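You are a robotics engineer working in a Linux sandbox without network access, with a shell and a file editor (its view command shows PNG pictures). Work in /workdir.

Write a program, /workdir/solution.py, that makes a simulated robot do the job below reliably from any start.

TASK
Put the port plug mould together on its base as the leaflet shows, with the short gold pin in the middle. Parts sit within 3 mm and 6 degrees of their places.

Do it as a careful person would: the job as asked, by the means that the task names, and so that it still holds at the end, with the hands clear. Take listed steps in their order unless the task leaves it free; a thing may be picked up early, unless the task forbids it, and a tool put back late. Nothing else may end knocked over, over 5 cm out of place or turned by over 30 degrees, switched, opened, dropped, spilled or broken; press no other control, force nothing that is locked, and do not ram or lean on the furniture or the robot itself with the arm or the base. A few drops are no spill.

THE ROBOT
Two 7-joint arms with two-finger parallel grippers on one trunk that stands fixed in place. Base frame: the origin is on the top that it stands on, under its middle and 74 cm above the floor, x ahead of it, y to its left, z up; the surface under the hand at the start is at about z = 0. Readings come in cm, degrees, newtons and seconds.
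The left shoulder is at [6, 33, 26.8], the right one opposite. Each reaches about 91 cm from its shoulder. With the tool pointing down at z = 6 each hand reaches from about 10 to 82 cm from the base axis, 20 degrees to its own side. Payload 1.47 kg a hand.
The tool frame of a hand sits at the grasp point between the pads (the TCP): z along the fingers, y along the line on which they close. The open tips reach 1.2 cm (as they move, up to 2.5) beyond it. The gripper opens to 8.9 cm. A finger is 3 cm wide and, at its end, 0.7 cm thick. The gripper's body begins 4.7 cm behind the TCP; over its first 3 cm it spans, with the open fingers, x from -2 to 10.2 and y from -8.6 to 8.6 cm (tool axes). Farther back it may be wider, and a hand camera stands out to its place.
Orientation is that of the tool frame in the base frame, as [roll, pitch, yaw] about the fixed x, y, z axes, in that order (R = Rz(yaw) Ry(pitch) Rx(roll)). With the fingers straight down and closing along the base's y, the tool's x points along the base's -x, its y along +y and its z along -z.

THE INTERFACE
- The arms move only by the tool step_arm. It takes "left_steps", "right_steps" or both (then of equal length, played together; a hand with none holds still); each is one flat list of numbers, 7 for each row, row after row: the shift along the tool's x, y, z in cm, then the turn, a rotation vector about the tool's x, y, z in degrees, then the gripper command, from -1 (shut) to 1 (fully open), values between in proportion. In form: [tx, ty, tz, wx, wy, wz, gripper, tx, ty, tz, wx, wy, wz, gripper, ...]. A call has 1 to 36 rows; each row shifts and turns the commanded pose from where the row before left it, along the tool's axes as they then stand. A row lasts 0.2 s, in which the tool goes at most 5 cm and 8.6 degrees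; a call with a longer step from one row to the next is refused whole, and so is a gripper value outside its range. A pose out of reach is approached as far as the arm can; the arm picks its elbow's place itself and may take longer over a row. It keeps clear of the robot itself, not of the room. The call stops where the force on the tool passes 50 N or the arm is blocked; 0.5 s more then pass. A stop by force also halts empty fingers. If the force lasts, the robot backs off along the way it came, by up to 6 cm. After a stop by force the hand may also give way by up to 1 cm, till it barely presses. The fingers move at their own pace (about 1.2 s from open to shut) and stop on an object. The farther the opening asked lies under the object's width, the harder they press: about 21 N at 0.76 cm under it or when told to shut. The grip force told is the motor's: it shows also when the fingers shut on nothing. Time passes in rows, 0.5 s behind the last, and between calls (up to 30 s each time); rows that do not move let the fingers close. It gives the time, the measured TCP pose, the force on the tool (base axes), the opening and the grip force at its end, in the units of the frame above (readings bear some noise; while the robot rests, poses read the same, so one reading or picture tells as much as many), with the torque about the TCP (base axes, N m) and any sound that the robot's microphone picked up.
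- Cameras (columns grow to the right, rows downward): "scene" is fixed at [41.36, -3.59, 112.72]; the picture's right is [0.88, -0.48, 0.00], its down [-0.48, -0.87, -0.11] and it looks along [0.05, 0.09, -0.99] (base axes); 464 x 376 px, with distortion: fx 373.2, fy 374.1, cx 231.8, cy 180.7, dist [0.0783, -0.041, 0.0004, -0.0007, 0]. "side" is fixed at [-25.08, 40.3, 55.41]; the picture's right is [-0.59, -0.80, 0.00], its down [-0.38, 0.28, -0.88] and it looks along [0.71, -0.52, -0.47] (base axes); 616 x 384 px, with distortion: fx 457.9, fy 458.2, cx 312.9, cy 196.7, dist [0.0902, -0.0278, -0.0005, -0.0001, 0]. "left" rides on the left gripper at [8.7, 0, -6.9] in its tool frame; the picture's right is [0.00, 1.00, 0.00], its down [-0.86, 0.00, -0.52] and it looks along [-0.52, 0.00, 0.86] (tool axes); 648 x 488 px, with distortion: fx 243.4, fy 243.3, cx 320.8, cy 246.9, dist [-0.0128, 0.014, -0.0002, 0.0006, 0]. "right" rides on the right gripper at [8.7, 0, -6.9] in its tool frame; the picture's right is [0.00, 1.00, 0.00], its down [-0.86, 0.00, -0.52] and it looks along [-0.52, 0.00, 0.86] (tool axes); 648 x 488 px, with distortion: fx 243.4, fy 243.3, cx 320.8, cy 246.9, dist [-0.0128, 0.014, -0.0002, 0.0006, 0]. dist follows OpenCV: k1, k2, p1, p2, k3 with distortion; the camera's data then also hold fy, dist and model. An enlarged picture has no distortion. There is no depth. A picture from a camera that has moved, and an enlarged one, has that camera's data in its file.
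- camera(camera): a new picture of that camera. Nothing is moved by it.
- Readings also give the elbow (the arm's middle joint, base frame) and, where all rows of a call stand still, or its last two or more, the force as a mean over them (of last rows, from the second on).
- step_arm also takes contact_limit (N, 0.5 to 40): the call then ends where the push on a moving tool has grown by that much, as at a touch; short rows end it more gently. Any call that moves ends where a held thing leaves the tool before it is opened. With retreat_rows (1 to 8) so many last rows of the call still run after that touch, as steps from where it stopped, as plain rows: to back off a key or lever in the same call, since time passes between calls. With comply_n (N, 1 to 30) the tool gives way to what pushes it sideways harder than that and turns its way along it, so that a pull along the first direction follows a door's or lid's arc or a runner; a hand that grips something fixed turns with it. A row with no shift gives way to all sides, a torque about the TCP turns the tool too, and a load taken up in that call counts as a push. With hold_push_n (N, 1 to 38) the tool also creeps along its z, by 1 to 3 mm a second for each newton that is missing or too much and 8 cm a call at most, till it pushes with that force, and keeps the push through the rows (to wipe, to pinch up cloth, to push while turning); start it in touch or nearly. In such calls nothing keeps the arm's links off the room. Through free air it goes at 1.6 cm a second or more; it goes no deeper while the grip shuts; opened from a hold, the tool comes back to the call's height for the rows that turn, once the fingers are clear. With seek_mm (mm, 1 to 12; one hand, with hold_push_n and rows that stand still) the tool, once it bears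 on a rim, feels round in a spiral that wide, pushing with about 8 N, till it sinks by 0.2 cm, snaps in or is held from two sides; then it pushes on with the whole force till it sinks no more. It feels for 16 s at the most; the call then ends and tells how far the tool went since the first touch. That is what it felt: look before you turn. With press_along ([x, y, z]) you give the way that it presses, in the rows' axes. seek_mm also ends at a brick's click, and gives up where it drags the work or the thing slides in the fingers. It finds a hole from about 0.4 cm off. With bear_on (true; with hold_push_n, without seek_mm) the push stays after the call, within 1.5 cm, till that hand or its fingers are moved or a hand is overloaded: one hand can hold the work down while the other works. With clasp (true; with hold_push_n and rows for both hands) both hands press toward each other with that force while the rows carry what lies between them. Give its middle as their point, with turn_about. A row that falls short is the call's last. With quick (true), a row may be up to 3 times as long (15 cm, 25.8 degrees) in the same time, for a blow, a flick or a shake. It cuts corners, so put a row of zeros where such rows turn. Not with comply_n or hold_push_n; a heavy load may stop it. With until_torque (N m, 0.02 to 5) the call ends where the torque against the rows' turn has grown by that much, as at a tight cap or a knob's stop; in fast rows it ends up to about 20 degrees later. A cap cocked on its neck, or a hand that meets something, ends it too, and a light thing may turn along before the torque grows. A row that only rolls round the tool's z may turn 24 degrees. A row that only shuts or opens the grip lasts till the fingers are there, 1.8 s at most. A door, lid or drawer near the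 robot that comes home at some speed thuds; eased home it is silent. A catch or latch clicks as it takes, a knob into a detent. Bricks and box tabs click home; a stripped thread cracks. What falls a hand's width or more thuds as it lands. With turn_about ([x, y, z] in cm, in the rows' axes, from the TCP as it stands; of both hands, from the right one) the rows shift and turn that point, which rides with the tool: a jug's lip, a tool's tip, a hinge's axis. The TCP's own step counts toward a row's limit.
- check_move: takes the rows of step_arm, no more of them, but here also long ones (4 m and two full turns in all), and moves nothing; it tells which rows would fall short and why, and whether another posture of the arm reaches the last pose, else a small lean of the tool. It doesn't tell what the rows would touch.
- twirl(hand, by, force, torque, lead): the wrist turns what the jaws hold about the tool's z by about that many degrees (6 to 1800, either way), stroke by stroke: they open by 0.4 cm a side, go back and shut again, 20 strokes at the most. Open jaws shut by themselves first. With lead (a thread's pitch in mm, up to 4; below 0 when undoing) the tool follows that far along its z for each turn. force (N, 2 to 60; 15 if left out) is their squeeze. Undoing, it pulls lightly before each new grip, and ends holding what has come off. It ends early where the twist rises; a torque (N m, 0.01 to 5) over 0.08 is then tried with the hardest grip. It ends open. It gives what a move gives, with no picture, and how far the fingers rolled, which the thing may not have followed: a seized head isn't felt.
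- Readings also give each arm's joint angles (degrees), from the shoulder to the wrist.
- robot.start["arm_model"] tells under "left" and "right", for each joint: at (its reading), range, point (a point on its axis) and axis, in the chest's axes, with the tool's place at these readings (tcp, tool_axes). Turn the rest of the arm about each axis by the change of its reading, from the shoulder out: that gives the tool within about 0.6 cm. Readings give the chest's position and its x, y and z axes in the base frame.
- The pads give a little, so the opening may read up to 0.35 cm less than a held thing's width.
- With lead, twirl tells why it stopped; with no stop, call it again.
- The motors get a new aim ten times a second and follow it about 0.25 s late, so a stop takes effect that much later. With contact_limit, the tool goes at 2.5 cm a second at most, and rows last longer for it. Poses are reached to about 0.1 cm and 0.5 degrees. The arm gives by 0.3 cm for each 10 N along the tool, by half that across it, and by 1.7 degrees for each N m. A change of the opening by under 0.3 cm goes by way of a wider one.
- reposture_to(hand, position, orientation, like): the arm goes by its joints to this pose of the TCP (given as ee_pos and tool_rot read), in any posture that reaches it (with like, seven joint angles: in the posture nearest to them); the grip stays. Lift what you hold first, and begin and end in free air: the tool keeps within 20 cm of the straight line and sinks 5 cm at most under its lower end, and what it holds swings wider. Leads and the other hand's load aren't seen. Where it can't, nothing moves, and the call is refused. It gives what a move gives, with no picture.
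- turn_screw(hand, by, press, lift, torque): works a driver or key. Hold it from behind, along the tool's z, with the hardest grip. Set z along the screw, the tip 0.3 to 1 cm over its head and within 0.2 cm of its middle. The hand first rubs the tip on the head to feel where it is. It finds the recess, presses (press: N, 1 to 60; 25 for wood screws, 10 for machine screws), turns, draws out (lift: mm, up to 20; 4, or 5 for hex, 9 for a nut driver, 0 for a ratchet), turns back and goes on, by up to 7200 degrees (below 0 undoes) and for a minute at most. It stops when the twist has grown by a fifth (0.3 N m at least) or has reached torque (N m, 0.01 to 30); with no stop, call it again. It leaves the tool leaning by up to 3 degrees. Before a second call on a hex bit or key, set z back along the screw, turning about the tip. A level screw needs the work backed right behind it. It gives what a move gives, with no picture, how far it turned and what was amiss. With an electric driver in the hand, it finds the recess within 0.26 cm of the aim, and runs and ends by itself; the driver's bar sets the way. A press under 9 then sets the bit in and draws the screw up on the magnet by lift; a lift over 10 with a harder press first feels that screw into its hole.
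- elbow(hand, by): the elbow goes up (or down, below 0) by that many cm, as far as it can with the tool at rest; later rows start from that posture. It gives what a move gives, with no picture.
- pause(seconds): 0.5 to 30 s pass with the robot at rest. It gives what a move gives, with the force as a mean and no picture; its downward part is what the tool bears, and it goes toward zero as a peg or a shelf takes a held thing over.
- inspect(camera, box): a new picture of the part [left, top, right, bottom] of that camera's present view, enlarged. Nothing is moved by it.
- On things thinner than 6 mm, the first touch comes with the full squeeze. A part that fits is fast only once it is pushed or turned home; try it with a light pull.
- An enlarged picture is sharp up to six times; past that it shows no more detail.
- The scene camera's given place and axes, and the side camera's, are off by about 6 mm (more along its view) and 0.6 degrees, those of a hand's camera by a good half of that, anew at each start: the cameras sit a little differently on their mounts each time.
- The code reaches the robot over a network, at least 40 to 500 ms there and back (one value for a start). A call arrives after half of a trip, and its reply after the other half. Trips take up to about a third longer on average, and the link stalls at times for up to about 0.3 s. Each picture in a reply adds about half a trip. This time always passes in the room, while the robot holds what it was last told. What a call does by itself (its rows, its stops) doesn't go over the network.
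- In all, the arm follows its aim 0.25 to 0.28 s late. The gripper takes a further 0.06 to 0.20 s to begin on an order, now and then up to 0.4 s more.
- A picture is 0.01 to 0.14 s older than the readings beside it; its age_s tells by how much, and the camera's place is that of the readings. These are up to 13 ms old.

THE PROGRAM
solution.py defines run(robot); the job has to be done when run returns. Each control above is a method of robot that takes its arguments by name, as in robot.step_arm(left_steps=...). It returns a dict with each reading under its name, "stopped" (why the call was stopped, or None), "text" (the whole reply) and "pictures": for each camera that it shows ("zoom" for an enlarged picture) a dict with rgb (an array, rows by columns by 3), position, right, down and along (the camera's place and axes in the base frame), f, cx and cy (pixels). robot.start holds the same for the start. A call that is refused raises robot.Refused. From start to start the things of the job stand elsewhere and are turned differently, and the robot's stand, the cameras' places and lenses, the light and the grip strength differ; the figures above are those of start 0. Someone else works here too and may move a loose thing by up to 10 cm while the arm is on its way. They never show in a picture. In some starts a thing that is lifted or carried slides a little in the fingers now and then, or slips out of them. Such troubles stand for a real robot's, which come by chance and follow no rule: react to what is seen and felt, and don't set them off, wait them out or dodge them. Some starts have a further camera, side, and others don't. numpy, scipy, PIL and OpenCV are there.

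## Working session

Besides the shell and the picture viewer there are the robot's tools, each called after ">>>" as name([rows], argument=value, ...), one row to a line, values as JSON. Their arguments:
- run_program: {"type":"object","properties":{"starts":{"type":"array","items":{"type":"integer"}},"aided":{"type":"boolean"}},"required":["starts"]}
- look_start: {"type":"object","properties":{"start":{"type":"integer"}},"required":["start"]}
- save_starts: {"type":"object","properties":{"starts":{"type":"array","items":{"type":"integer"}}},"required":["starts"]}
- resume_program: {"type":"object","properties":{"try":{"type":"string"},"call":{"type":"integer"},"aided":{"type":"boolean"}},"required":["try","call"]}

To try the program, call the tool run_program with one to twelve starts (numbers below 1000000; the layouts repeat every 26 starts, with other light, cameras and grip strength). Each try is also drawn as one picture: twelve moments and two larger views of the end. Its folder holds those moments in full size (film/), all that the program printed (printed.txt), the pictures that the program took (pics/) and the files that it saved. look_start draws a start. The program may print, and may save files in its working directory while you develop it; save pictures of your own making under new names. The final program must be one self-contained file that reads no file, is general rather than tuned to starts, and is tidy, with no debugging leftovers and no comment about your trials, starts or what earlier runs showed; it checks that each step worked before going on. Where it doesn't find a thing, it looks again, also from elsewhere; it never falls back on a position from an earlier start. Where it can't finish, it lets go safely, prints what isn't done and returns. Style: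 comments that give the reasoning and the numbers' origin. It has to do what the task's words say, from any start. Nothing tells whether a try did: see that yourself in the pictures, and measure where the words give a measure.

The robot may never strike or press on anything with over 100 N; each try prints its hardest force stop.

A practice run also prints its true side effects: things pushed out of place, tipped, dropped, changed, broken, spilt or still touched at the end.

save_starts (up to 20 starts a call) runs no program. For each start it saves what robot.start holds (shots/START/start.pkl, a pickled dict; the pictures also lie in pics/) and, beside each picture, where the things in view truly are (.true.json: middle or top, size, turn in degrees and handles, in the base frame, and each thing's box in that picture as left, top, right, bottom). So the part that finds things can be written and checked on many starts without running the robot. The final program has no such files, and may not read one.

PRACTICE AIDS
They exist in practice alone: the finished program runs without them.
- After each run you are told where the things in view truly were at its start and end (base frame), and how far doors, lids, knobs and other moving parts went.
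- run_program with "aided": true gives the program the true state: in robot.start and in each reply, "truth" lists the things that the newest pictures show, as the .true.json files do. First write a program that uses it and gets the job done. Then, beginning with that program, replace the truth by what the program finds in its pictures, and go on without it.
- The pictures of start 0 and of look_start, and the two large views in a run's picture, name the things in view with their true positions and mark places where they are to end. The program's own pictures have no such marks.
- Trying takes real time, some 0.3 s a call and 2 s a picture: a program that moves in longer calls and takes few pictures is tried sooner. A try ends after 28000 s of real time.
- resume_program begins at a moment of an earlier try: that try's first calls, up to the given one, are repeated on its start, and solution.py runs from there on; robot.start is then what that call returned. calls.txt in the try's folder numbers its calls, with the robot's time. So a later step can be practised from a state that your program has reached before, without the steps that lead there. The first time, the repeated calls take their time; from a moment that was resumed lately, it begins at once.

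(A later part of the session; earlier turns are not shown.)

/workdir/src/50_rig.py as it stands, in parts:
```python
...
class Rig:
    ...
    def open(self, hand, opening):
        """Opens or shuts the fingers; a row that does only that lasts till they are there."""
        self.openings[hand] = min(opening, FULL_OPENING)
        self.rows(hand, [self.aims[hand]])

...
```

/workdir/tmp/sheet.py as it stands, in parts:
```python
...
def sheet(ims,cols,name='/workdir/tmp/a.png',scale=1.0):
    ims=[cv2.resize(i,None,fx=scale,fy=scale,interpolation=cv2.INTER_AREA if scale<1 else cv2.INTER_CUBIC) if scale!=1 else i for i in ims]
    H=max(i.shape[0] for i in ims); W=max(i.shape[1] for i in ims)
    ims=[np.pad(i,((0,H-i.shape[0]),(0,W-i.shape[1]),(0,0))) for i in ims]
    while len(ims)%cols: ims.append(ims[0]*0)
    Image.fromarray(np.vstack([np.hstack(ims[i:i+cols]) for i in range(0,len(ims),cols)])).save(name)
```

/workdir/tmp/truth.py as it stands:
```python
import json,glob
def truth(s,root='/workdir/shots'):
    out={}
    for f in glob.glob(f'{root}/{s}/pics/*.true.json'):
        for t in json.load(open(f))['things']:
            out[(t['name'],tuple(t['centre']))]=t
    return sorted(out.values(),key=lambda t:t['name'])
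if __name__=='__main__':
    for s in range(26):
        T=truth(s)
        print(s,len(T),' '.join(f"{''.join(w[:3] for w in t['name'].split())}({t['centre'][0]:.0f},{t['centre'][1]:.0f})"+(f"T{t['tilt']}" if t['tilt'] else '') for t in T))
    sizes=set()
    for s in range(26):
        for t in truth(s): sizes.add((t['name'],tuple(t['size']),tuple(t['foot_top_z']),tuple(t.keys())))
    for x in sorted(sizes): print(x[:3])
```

```bash
cd /workdir && cat src/60_scene.py dev/debug.py dev/exp1.py dev/lib.py dev/build.py; cat tmp/t10.py; cat tmp/sheet.py
```

```text
# ---------------------------------------------------------------------------
# Knowing where everything is, and getting about in it
# ---------------------------------------------------------------------------

# Upper arm upright, hand high and turned a little inward: clear of the wall and of the other arm's work.
PARKED = np.array([15.0, 0, 0, 55, 0, 115, 0])
# The most telling colours and the largest things first, so that their likes aren't taken for smaller ones.
LOOSE_KINDS = (RACK, CAVITY, COVER, RETAINER, CORE, EJECTOR, SPACER, RING, BUSH, INSERT, SPRING)
PINS = (GOLD_PIN, STEEL_PIN)


class Scene:
    def __init__(self, robot):
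        self.rig = Rig(robot)
        self.chance = np.random.default_rng(0)
        self.table = None       # the base's pose, with y toward the wall
        self.room = []
        self.loose, self.placed = [], []
        self.held = None        # the part in a hand
        self.bases = {}         # the base's pose as each calibrated hand sees it

    def things(self, *but):
        return [thing for thing in [Thing(BASE.shape, self.table)] + self.placed + self.loose if thing not in but]

    # -- getting about ------------------------------------------------------

    def space(self, hand, *but, other_parked=False):
        other = HANDS[hand == "left"]
        body = self.rig.body(other)
        if other_parked:
            chain = self.rig.chains[other]
            body = [Thing(Shape(balls=np.column_stack([chain.balls(PARKED[None])[0], chain.radii]))),
                    Thing(gripper(FULL_OPENING), chain.tools(PARKED[None])[0])]
        return Space(self.rig.chains[hand], self.table, self.room, body, self.things(*but))

    def travel(self, hand, posture):
        """Takes the arm to a posture by a checked way, with the other arm parked."""
        if posture is not PARKED:
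            self.park(HANDS[hand == "left"])
        shape = gripper(self.rig.width(hand))
        if self.held:
            shape = laden(shape, self.held, self.rig.tool(hand))
        route = self.space(hand).route(self.rig.posture(hand), posture, shape, self.chance)
        if route is None:
            raise Setback(f"no way for the {hand} arm")
        for via in route:
            stop = self.rig.swing(hand, via)
            if stop:
                raise Setback(stop)

    def park(self, hand):
        if length(self.rig.tool(hand)[:3, 3] - self.rig.chains[hand].tools(PARKED[None])[0, :3, 3]) > 3:
            self.travel(hand, PARKED)

    def aim_camera(self, hand, point, distance, stances):
        """Brings the hand's camera to look at the point, from the best of the stances (heading, tilt).

        At heading 0 the camera is on the hand's far side. Gives whether one of them could be reached.
        """
        rig = self.rig
        away = point - rig.chains[hand].shoulder
        tools = []
        for heading, tilt in stances:
            tool = turn("z", math.degrees(math.atan2(away[1], away[0])) + 180 + heading) @ DOWN @ turn("y", tilt)
            lens = tool @ rig.lenses[hand]
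            tools.append(shift(*(point - distance * lens[:3, 2] - lens[:3, 3])) @ tool)
        tools, shape = np.array(tools), gripper(rig.width(hand))
        space = self.space(hand, other_parked=True)
        tools = tools[space.hand_gaps(tools, shape, 2) > 0]
        options = space.postures(tools, shape, rig.posture(hand)) if len(tools) else []
        if options:
            self.travel(hand, options[0][2])
        return bool(options)

    # -- the fixed things ---------------------------------------------------

    def find_room(self):
        """Finds the base and the leaflet; the wall and the table's edges follow from them."""
        rig = self.rig
        views = rig.first
        for attempt in range(3):
            found = [(settle(BASE, pose, view), camera) for camera, view in views.items()
                     for pose in spots(BASE, np.eye(4), view, (10, -50), (90, 50), 3)]
            # The hand cameras are nearer and better placed than the fixed ones, so they come first.
            found = [(f.share + (camera in HANDS), f.pose) for f, camera in found if f.share > 0.6 and f.count > 180]
            base = max(found, key=lambda f: f[0])[1] if found else None
            leaflet = None if base is None else find_leaflet(base, [views[c] for c in views if c != "side"])
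            if leaflet is not None:
                self.table = base if (inverse(base) @ leaflet)[1, 3] > 0 else base @ turn("z", 180)
                self.room = [Thing(LEAFLET, leaflet @ LEAFLET_STANCE), Thing(LEAFLET_FOOT, leaflet), Thing(MAST)]
                rig.screens = self.room
                return
            # Nothing is known of the room yet, but straight up is free, and gives a wider view.
            for hand in HANDS:
                rig.line(hand, shift(z=6) @ rig.aims[hand])
            views = {camera: rig.look(camera) for camera in views}
        raise Setback("the base and the leaflet are not to be seen")

    def calibrate(self, hand):
        """Finds how the hand's camera really sits, from the base seen from all round.

        Turning the hand shows the camera's offset; leaning it and changing the distance show its tilt.
        """
        if hand in self.bases:
            return
        rig, views = self.rig, []
        self.park(HANDS[hand == "left"])
        rig.open(hand, FULL_OPENING)
        base = Thing(BASE.shape, self.table)
        for heading, tilt, distance in ((-110, 0, 27), (-55, -25, 36), (0, 0, 25), (0, 20, 38), (55, -25, 26), (110, 0, 34)):
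            stances = [(heading + change, tilt) for change in (0, -20, 20)]
            if self.aim_camera(hand, moved(self.table, (0, 0, 4)), distance, stances):
                views.append(rig.look_at(hand, base))
        for reach in (1.0, 0.2):
            found = fit(base, views, freedom(xy=1, z=0.05, yaw=2), self.loose + self.placed, reach, mount=rig.mounts[hand])
            base.pose = found.pose
        if len(views) < 3 or found.share < 0.55:
            rig.mounts[hand][:] = np.eye(4)
            raise Setback(f"the {hand} camera could not be calibrated")
        self.table = self.bases[hand] = base.pose

    # -- the loose things ---------------------------------------------------

    def missing(self):
        """The kinds of which some part is not accounted for."""
        known = [part.kind for part in self.loose + self.placed + [self.held] if part]
        wanted = [RACK] + [kind for kind, _, _ in STEPS]
        return [kind for kind in LOOSE_KINDS + PINS if known.count(kind) < wanted.count(kind)]

    def on_table(self, place):
        local = moved(inverse(self.table), place)[..., :2]
        return (local > TABLE_LOW).all(-1) & (local < TABLE_HIGH).all(-1)

    def overlaps(self, part, depth=0.4):
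        points = moved(part.pose, part.shape.skin())
        return any(thing.distance(points).min() < -depth for thing in self.things(part) + self.room)

    def spot_parts(self, camera):
        """Looks for the missing parts from where the camera is: the whole view first, then each likely spot closely."""
        wide = self.rig.look(camera)
        corners = moved(self.table, grid(*zip(TABLE_LOW, TABLE_HIGH), [0]))[:, :2]
        for kind in LOOSE_KINDS:
            for rough in spots(kind, np.eye(4), wide, corners.min(0), corners.max(0), 12) if kind in self.missing() else ():
                middle = rough[None, :3, 3] + (0, 0, 0.3)
                if not self.on_table(middle[0]) or any(t.distance(middle)[0] < 0.3 for t in self.things() + self.room):
                    continue
                view = self.rig.look_at(camera, Thing(kind.shape, rough), 3)
                if view is None:
                    continue
                found = settle(kind, rough, view, self.things(), swing=90 if kind is SPACER else 15)
                part = Part(kind, found.pose)
                if self.bears_out(part, found, view) and not self.overlaps(part):
                    self.loose.append(part)
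                    if kind not in self.missing():
                        break
        self.spot_pins(camera)

    def spot_pins(self, camera):
        rack = next((part for part in self.loose if part.kind is RACK), None)
        if rack is None or not set(PINS) & set(self.missing()):
            return
        for x, y in RACK_HOLES:
            pose = rack.pose @ shift(x, y, RACK_FLOOR)
            if any(length(part.pose[:3, 3] - pose[:3, 3]) < 1 for part in self.loose):
                continue
            view = self.rig.look_at(camera, Thing(STEEL_PIN.shape, pose))
            for kind in PINS:
                if view is not None and kind in self.missing():
                    found = settle(kind, pose, view, self.things(), radius=0.4)
                    part = Part(kind, found.pose)
                    if self.bears_out(part, found, view):
                        self.loose.append(part)
                        break

    def bears_out(self, part, found, view):
        """Whether the view shows the part there. True fits have 0.7 and more of their edges, false ones under 0.5."""
        return found.share > 0.6 and found.count > 20 and colour_share(part, view, self.things(part)) > 0.35

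    def survey(self, hand):
        """Looks over the table, from one place after another, till every part is found."""
        self.calibrate(hand)
        stances = [(heading, tilt) for heading in range(-120, 121, 30) for tilt in (-25, -10)]
        for x, y in ((0, 5), (30, 0), (-30, 0), (40, 20), (-40, 20), (40, -20), (-40, -20)):
            if not self.missing():
                return
            if self.aim_camera(hand, moved(self.table, (x, y, 0)), 48, stances):
                self.spot_parts(hand)
# ---- development only: logging ----
import time as _time, pickle as _pickle, os as _os, sys as _sys
np.set_printoptions(precision=2,suppress=True,linewidth=200)
_LOG=open('log.txt','w'); _os.makedirs('fits',exist_ok=True); _N=[0,0]; _RIG=[None]
def log(*a):
    print(f'[{_N[0]} t{_RIG[0].now["time"] if _RIG[0] else 0:.0f} c{_time.process_time():.0f}]',*a,file=_LOG,flush=True)
def _p(T): return f'({T[0,3]:.2f},{T[1,3]:.2f},{T[2,3]:.2f} yaw{yaw_of(T):.1f} lean{min(lean_of(T),180-lean_of(T)):.1f})'
class _Spy:
    def __init__(s,robot): s.r=robot; s.start=robot.start; s.Refused=robot.Refused
    def __getattr__(s,name):
        f=getattr(s.r,name)
        def call(**k):
            _N[0]+=1
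            try: r=f(**k)
            except s.r.Refused as e:
                log('REFUSED',name,e); raise
            odd={a:b for a,b in r.items() if a not in s.start and 'mean force' not in a and b is not None}
            if odd and name not in('camera','inspect'): log('  reply',odd)
            if r.get('truth'): s.truth=r['truth']
            return r
        return call
_init=Rig.__init__
def _i(s,robot): _init(s,_Spy(robot)); _RIG[0]=s
Rig.__init__=_i
_rows=Rig.rows
def _r(s,hand,poses,**k):
    stop=_rows(s,hand,poses,**k); T=s.tool(hand); n=s.now
    log(f'rows {hand[0]} n{len(poses)}',k or '',_p(T),'off',T[:3,3]-poses[-1][:3,3],twist(T@inverse(poses[-1])),'F',n[hand+'_force'],'w',n[hand+'_gripper_width'],'q',s.posture(hand).round(0).astype(int),stop or '')
    return stop
Rig.rows=_r
_swing=Rig.swing
def _s(s,hand,goal):
    n=_N[0]; stop=_swing(s,hand,goal); T=s.tool(hand)
    log(f'swing {hand[0]} x{_N[0]-n}',_p(T),'off',T[:3,3]-s.aims[hand][:3,3],'q',s.posture(hand).round(0).astype(int),'dq',(s.posture(hand)-goal).round(0).astype(int),'F',s.now[hand+'_force'],'w',s.now[hand+'_gripper_width'],stop or '')
    return stop
Rig.swing=_s
_look=Rig.look
def _l(s,camera,points=None):
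    v=_look(s,camera,points)
    if v is not None: v.n=_N[0]; v.cam=camera; v.readings={k:x for k,x in s.now.items() if k not in('pictures','text','truth','arm_model')}; v.mount=s.mounts[camera].copy()
    if v is not None: _pickle.dump((v.cam,v.readings,v.mount),open(f'fits/{v.n:04d}.pkl','wb'))
    return v
Rig.look=_l
_fit=fit
def _name(shape): return next((k.name for k in [BASE,RACK]+[s[0] for s in STEPS] if k.shape is shape),'other').replace(' ','_')
def fit(thing,views,loose,others=(),reach=0.3,about=None,mount=None):
    f=_fit(thing,views,loose,others,reach,about,mount)
    log('fit',_name(thing.shape),[getattr(v,'n',0) for v in views],_p(f.pose),'d',f.pose[:3,3]-thing.pose[:3,3],twist(f.pose@inverse(thing.pose)),f'share {f.share:.2f} n{f.count}',*((mount[:3,3],twist(mount)) if mount is not None else ()))
    if len(views)==1 and getattr(views[0],'n',0):
        v=views[0]; im=v.rgb.copy(); P,uv,n=outline(Thing(thing.shape,f.pose),v,others)
        if len(P):
            g,ok=nearest_edges(v,uv,n,2)
            for p,o in zip(uv,ok&(abs(g)<1.2)): cv2.circle(im,(int(p[0]*16),int(p[1]*16)),20,(0,255,0) if o else (255,0,255),-1,cv2.LINE_AA,4)
        _N[1]+=1; cv2.putText(im,f'{v.n} {_name(thing.shape)} {f.share:.2f}',(5,24),0,0.8,(255,255,0),2)
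        cv2.imwrite(f'fits/{v.n:04d}_{_N[1]:04d}_{_name(thing.shape)}.jpg',im[...,::-1])
    return f
def run(robot):
    s=Scene(robot); s.find_room()
    hand=min(HANDS,key=lambda h:moved(inverse(s.table),s.rig.chains[h].shoulder)[1])
    s.survey(hand)
    for p in s.loose: print(p.kind.name,_p(p.pose))
    print('missing',[k.name for k in s.missing()],s.rig.now['time'],_time.process_time())
    _pickle.dump(dict(table=s.table,room=[t.pose for t in s.room],loose=[(p.kind.name,p.pose) for p in s.loose]),open('scene.pkl','wb'))
    s.calibrate(HANDS[hand=='left']); print({h:_p(b) for h,b in s.bases.items()})
import glob,sys,pickle,time,os
sys.path.insert(0,'/workdir/tmp')
from PIL import Image
for _f in sorted(glob.glob('/workdir/src/[1-8]*.py')): exec(compile(open(_f).read(),_f,'exec'))
from truth import truth
from sheet import sheet
np.set_printoptions(precision=3,suppress=True,linewidth=170)
def draw(view,things,others=(),im=None,scale=1):
    if im is None: im=cv2.resize(view.rgb,None,fx=scale,fy=scale,interpolation=cv2.INTER_CUBIC)
    for t in things:
        P,uv,n=outline(t,view,[o for o in others if o is not t])
        if not len(P): continue
        g,f=nearest_edges(view,uv,n,2)
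        for p,o in zip((uv+0.5)*scale-0.5,f&(abs(g)<1.2)): cv2.circle(im,(int(p[0]*16),int(p[1]*16)),14,(0,255,0) if o else (255,0,255),-1,cv2.LINE_AA,4)
    return im
def fit_dims(make,dims,free,pose,views,loose,others=(),reach=0.15,rounds=6,per_view=False):
    """alternate pose fit and linear dims fit (joint GN with numeric jacobian)"""
    dims=dict(dims); poses=[pose.copy() for v in views]
    for it in range(rounds):
        R=[];G=[];W=[]; nv=len(views); nd=len(free)
        for k,v in enumerate(views):
            pose=poses[k]; sh=make(**dims); eye=moved(inverse(pose),v.eye); L,_=sh.edges(eye); A=moved(pose,L)
            P,uv,n=outline(Thing(sh,pose),v,others)
            idx=np.array([np.argmin(length(A-p)) for p in P])
            w=max(2,reach*v.zoom_at(pose[:3,3])*0.6**it); g,f=nearest_edges(v,uv,n,w)
            pull=np.einsum('ni,nij->nj',n,v.flow(P)); row=np.zeros((len(P),nd+6*nv))
            for j,name in enumerate(free):
                for e in (1e-4,-1e-4):
                    d=dict(dims); d[name]+=e; L2=make(**d).edges(eye)[0]
                    if len(L2)==len(L): break
                row[:,j]=(pull*((moved(pose,L2)-A)[idx]/e)).sum(1)
            kk=k if per_view else 0
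            row[:,nd+6*kk:nd+6*kk+6]=np.hstack([pull,cross(P-pose[:3,3],pull)])
            R.append(row[f]);G.append(g[f]);W.append(np.full(f.sum(),max(.5,w/4)))
        R=np.vstack(R);G=np.concatenate(G);W=np.concatenate(W); st=np.r_[np.full(nd,1/0.3**2),np.tile(1/loose**2,nv)]; x=np.zeros(len(st))
        for _ in range(8):
            w=R.T/(W**2+(G-R@x)**2); x=np.linalg.solve(w@R+np.diag(st),w@G)
        for j,name in enumerate(free): dims[name]+=x[j]
        for k in range(nv):
            kk=k if per_view else 0; poses[k]=nudged(poses[k],x[nd+6*kk:nd+6*kk+6],poses[k][:3,3])
    print(make.__name__,{k:round(float(dims[k]),3) for k in free},'mad',np.median(abs(G-R@x)).round(2),'at',poses[0][:3,3],round(yaw_of(poses[0]),2))
    return dims,poses
def body(d,chains,r=None,own=None):
    r=r or d; out=[Thing(MAST)]
    for h in HANDS:
        q=np.array([r[h+'_joint angles']]); T=frame(Rotation.from_euler('xyz',r[h+'_tool_rot'],degrees=True).as_matrix(),r[h+'_ee_pos'])
        out.append(Thing(Shape(balls=np.c_[chains[h].balls(q)[0],chains[h].radii])))
        out.append(Thing((fingers_and_nose if h==own else gripper)(r[h+'_gripper_width']),T))
    return out
def start_views(s):
    d=pickle.load(open(f'/workdir/shots/{s}/start.pkl','rb')); C={h:Chain(d,h) for h in HANDS}
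    return d,C,{c:View(p,np.eye(4),body(d,C,own=c)) for c,p in d['pictures'].items()}
PAL=np.array([(170,130,90),(30,30,30),(128,128,128),(240,240,240),(0,80,255),(0,160,0),(255,0,0),(255,255,0),(255,110,0)],np.uint8)
NAMES={'cavity plate':CAVITY,'core insert':INSERT,'core plate':CORE,'cover plate':COVER,'ejector pin':STEEL_PIN,'ejector plate':EJECTOR,'locating ring':RING,'retainer plate':RETAINER,'return spring':SPRING,'spacer block':SPACER,'sprue bush':BUSH,'sprue puller':GOLD_PIN}
def true_parts(T):
    return [Part(NAMES[t['name']],flat(*t['centre'][:2],t['yaw'],t['foot_top_z'][0])) for t in T if t['name'] in NAMES]
import glob,sys
src=''.join(open(f).read() for f in sorted(glob.glob('/workdir/src/[0-9]*.py')))
for t in sys.argv[1:]: src+='\n\n'+open(f'/workdir/dev/{t}.py').read()
compile(src,'s','exec'); open('/workdir/solution.py','w').write(src); print(len(src.splitlines()),'lines')
exec(open('/workdir/dev/lib.py').read())
B=pickle.load(open('tmp/bases.pkl','rb')); Lf=pickle.load(open('tmp/leaf.pkl','rb'))
PARK=np.array([15.,0,0,55,0,115,0])
def setup(s):
    d=pickle.load(open(f'shots/{s}/start.pkl','rb')); C={h:Chain(d,h) for h in HANDS}
    table=B[s] if (inverse(B[s])@Lf[s])[1,3]>0 else B[s]@turn('z',180)
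    lp=flat(*Lf[s][:2,3],yaw_of(Lf[s])); room=[Thing(LEAFLET,lp@LEAFLET_STANCE),Thing(LEAFLET_FOOT,lp),Thing(MAST)]
    parts=true_parts(truth(s)); g=[p for p in parts if p.kind is GOLD_PIN][0]
    rack=Part(RACK,g.pose@shift(0,0,-2.6)@shift(-2.25 if 0 else 0,0,0)); rack.shape=Shape([(-11.3,11.3,-2.22,2.22,0,4)])
    return d,C,table,room,parts,rack
def space(C,h,table,room,things):
    o=HANDS[h=='left']; q=PARK[None]
    return Space(C[h].__class__ and C[h],table,room,[Thing(Shape(balls=np.c_[C[o].balls(q)[0],C[o].radii])),Thing(gripper(8.8),C[o].tools(q)[0])],things)
if __name__=='__main__':
  for s in map(int,sys.argv[1:]):
    t=time.time(); d,C,table,room,parts,rack=setup(s); placed=[]; txt=''
    for kind,x,z in STEPS:
        part=[p for p in parts if p.kind is kind][0]; parts.remove(part)
        things=parts+placed+[rack,Thing(BASE.shape,table)]
        seat=Part(kind,table@shift(x,0,z)); res={}; sres={}
        S={h:space(C,h,table,room,things) for h in HANDS}
        for h in HANDS:
            ch=[g for g in grips(seat,0) if g.seats and (abs(wrapped(yaw_of(g.tool)-yaw_of(table),180))<8)]
            for g in ch: g.tool=nudged(g.tool,np.radians([0,0,0,0,0,-wrapped(yaw_of(g.tool)-yaw_of(table),180)]),g.tool[:3,3])
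            sres[h]=best_visit(S[h],h,PARK,seat,ch,margin=0.05,plays=(0.4,))
        for ch,tilt in itertools.product((None,np.random.default_rng(0)),(0,15,-15,30,-30,45,60)):
            for h in HANDS:
                v=best_visit(S[h],h,PARK,part,grips(part,tilt),chance=ch)
                if v: res[h]=v
            if res: break
        direct=[h for h in res if res[h].grip.seats and sres[h]]
        if not all(sres.values()): txt+=f' [{kind.name} seat only {[h for h in sres if sres[h]]}]'
        if not direct or ch: txt+=f' <{kind.name}({part.pose[0,3]:.0f},{part.pose[1,3]:.0f},{wrapped(yaw_of(part.pose),180):.0f}) '+(f'tilt {tilt} {list(res)}'+(f' odd {list(res.values())[0].posture.round(0)}' if ch else '') if res else 'NONE')+'>'
        placed.append(seat)
    print(s,txt,round(time.time()-t),flush=True)
import pickle,sys,numpy as np,cv2
from PIL import Image
def sheet(ims,cols,name='/workdir/tmp/a.png',scale=1.0):
    ims=[cv2.resize(i,None,fx=scale,fy=scale,interpolation=cv2.INTER_AREA if scale<1 else cv2.INTER_CUBIC) if scale!=1 else i for i in ims]
    H=max(i.shape[0] for i in ims); W=max(i.shape[1] for i in ims)
    ims=[np.pad(i,((0,H-i.shape[0]),(0,W-i.shape[1]),(0,0))) for i in ims]
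    while len(ims)%cols: ims.append(ims[0]*0)
    Image.fromarray(np.vstack([np.hstack(ims[i:i+cols]) for i in range(0,len(ims),cols)])).save(name)
```

View /workdir/start0/pics/000_scene.png

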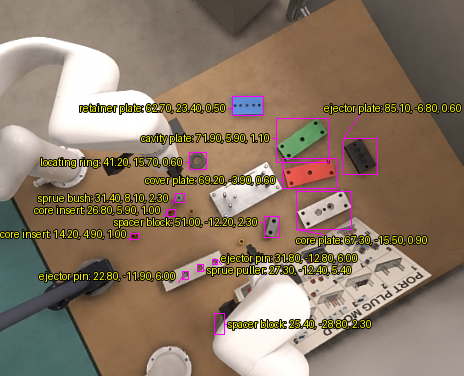

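```bash
cd /workdir && ls pics tmp runs runs/007_start0 | head -120; python3 - <<'E'
import sys; sys.path.insert(0,'tmp')
from truth import truth
for t in truth(0): print(t)
E
```

```text
pics:

runs:
003_start22
004_start22
005_start22
006_start5
007_start0

runs/007_start0:
calls.txt
film
film.png
fits
log.txt
pics
printed.txt
scene.pkl
solution.py

tmp:
a.png
armov.py
b.png
bases.pkl
c22.pkl
c5.pkl
carve.pkl
carve.py
col.py
gov.py
leaf.pkl
m22.pkl
mont.py
o1.txt
o2.txt
scene0.png
scene1.png
scene2.png
sheet.py
spheres.py
t1.py
t10.py
t11.py
t12.py
t2.py
t3.py
t4.py
t5.py
t6.py
t7.py
t8.py
t9.py
top.py
truth.py
{'name': 'cavity plate', 'centre': [71.9, 5.9, 1.1], 'size': [15.0, 5.6, 2.2], 'yaw': -174.0, 'tilt': 0, 'foot_top_z': [0.0, 2.2], 'box': [263, 287, 300, 341]}
{'name': 'core insert', 'centre': [14.2, 4.9, 1.0], 'size': [2.0, 2.0, 2.0], 'yaw': 92.0, 'tilt': 0, 'foot_top_z': [0.0, 2.0]}
{'name': 'core insert', 'centre': [26.8, 5.9, 1.0], 'size': [2.0, 2.0, 2.0], 'yaw': -73.0, 'tilt': 0, 'foot_top_z': [0.0, 2.0], 'box': [250, 79, 266, 96]}
{'name': 'core plate', 'centre': [67.3, -15.5, 0.9], 'size': [15.0, 5.6, 1.8], 'yaw': 177.0, 'tilt': 0, 'foot_top_z': [0.0, 1.8], 'box': [163, 271, 199, 319]}
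{'name': 'cover plate', 'centre': [69.2, -3.9, 0.6], 'size': [15.0, 5.6, 1.2], 'yaw': 166.0, 'tilt': 0, 'foot_top_z': [0.0, 1.2], 'box': [226, 278, 256, 330]}
{'name': 'ejector pin', 'centre': [31.8, -12.8, 6.0], 'size': [1.4, 1.4, 6.8], 'yaw': 175.0, 'tilt': 0, 'foot_top_z': [2.6, 9.4], 'box': [89, 122, 130, 136]}
{'name': 'ejector pin', 'centre': [22.8, -11.9, 6.0], 'size': [1.4, 1.4, 6.8], 'yaw': 175.0, 'tilt': 0, 'foot_top_z': [2.6, 9.4], 'box': [46, 24, 104, 50]}
{'name': 'ejector plate', 'centre': [85.1, -6.8, 0.6], 'size': [9.4, 5.6, 1.2], 'yaw': 89.0, 'tilt': 0, 'foot_top_z': [0.0, 1.2], 'box': [223, 340, 259, 358]}
{'name': 'locating ring', 'centre': [41.2, 15.7, 0.6], 'size': [5.0, 5.0, 1.1], 'yaw': -108.0, 'tilt': 0, 'foot_top_z': [0.0, 1.1], 'box': [312, 172, 341, 202]}
{'name': 'retainer plate', 'centre': [62.7, 23.4, 0.5], 'size': [9.4, 5.6, 1.0], 'yaw': 152.0, 'tilt': 0, 'foot_top_z': [0.0, 1.0], 'box': [338, 262, 383, 304]}
{'name': 'return spring', 'centre': [41.2, -11.8, 1.2], 'size': [1.6, 1.5, 2.3], 'yaw': -92.0, 'tilt': 0, 'foot_top_z': [0.0, 2.3], 'box': [156, 182, 172, 194]}
{'name': 'return spring', 'centre': [32.4, 3.0, 1.2], 'size': [1.6, 1.5, 2.3], 'yaw': 7.0, 'tilt': 0, 'foot_top_z': [0.0, 2.3], 'box': [237, 125, 250, 138]}
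{'name': 'spacer block', 'centre': [25.4, -28.8, 2.3], 'size': [2.6, 5.6, 4.6], 'yaw': -53.0, 'tilt': 0, 'foot_top_z': [0.0, 4.6], 'box': [-24, 41, 27, 95]}
{'name': 'spacer block', 'centre': [51.0, -12.2, 2.3], 'size': [2.6, 5.6, 4.6], 'yaw': -47.0, 'tilt': 0, 'foot_top_z': [0.0, 4.6], 'box': [152, 222, 198, 261]}
{'name': 'sprue bush', 'centre': [31.4, 8.1, 2.3], 'size': [2.6, 2.6, 4.6], 'yaw': -138.0, 'tilt': 0, 'foot_top_z': [0.0, 4.6], 'box': [263, 115, 284, 136]}
{'name': 'sprue puller', 'centre': [27.3, -12.4, 5.4], 'size': [1.4, 1.4, 5.6], 'yaw': 175.0, 'tilt': 0, 'foot_top_z': [2.6, 8.2], 'box': [80, 82, 118, 95]}
```

```bash
cd /workdir && ls runs/003_start22/pics | head -40; ls runs/003_start22; cat runs/003_start22/calls.txt | head -40
```

```text
000_left.json
000_left.png
000_right.json
000_right.png
000_scene.json
000_scene.png
000_side.json
000_side.png
001_zoom.json
001_zoom.png
002_zoom.json
002_zoom.png
003_zoom.json
003_zoom.png
004_zoom.json
004_zoom.png
005_zoom.json
005_zoom.png
006_zoom.json
006_zoom.png
007_zoom.json
007_zoom.png
008_zoom.json
008_zoom.png
009_zoom.json
009_zoom.png
010_zoom.json
010_zoom.png
012_zoom.json
012_zoom.png
013_zoom.json
013_zoom.png
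calls.txt
film
film.png
pics
printed.txt
solution.py
1 0.2 s inspect
2 0.8 s inspect
3 1.4 s inspect
4 2.0 s inspect
5 2.6 s inspect
6 3.1 s inspect
7 3.6 s inspect
8 4.1 s inspect
9 4.6 s inspect
10 5.2 s inspect
11 5.7 s inspect
12 6.2 s inspect
```

```bash
cd /workdir && python3 - <<'E'
import sys; sys.path.insert(0,'tmp')
from sheet import sheet
import numpy as np,glob
from PIL import Image
fs=sorted(glob.glob('runs/003_start22/pics/0[01]*_zoom.png'))
sheet([np.array(Image.open(f).convert('RGB')) for f in fs],3,scale=0.8)
E
```

```text
(no output)
```

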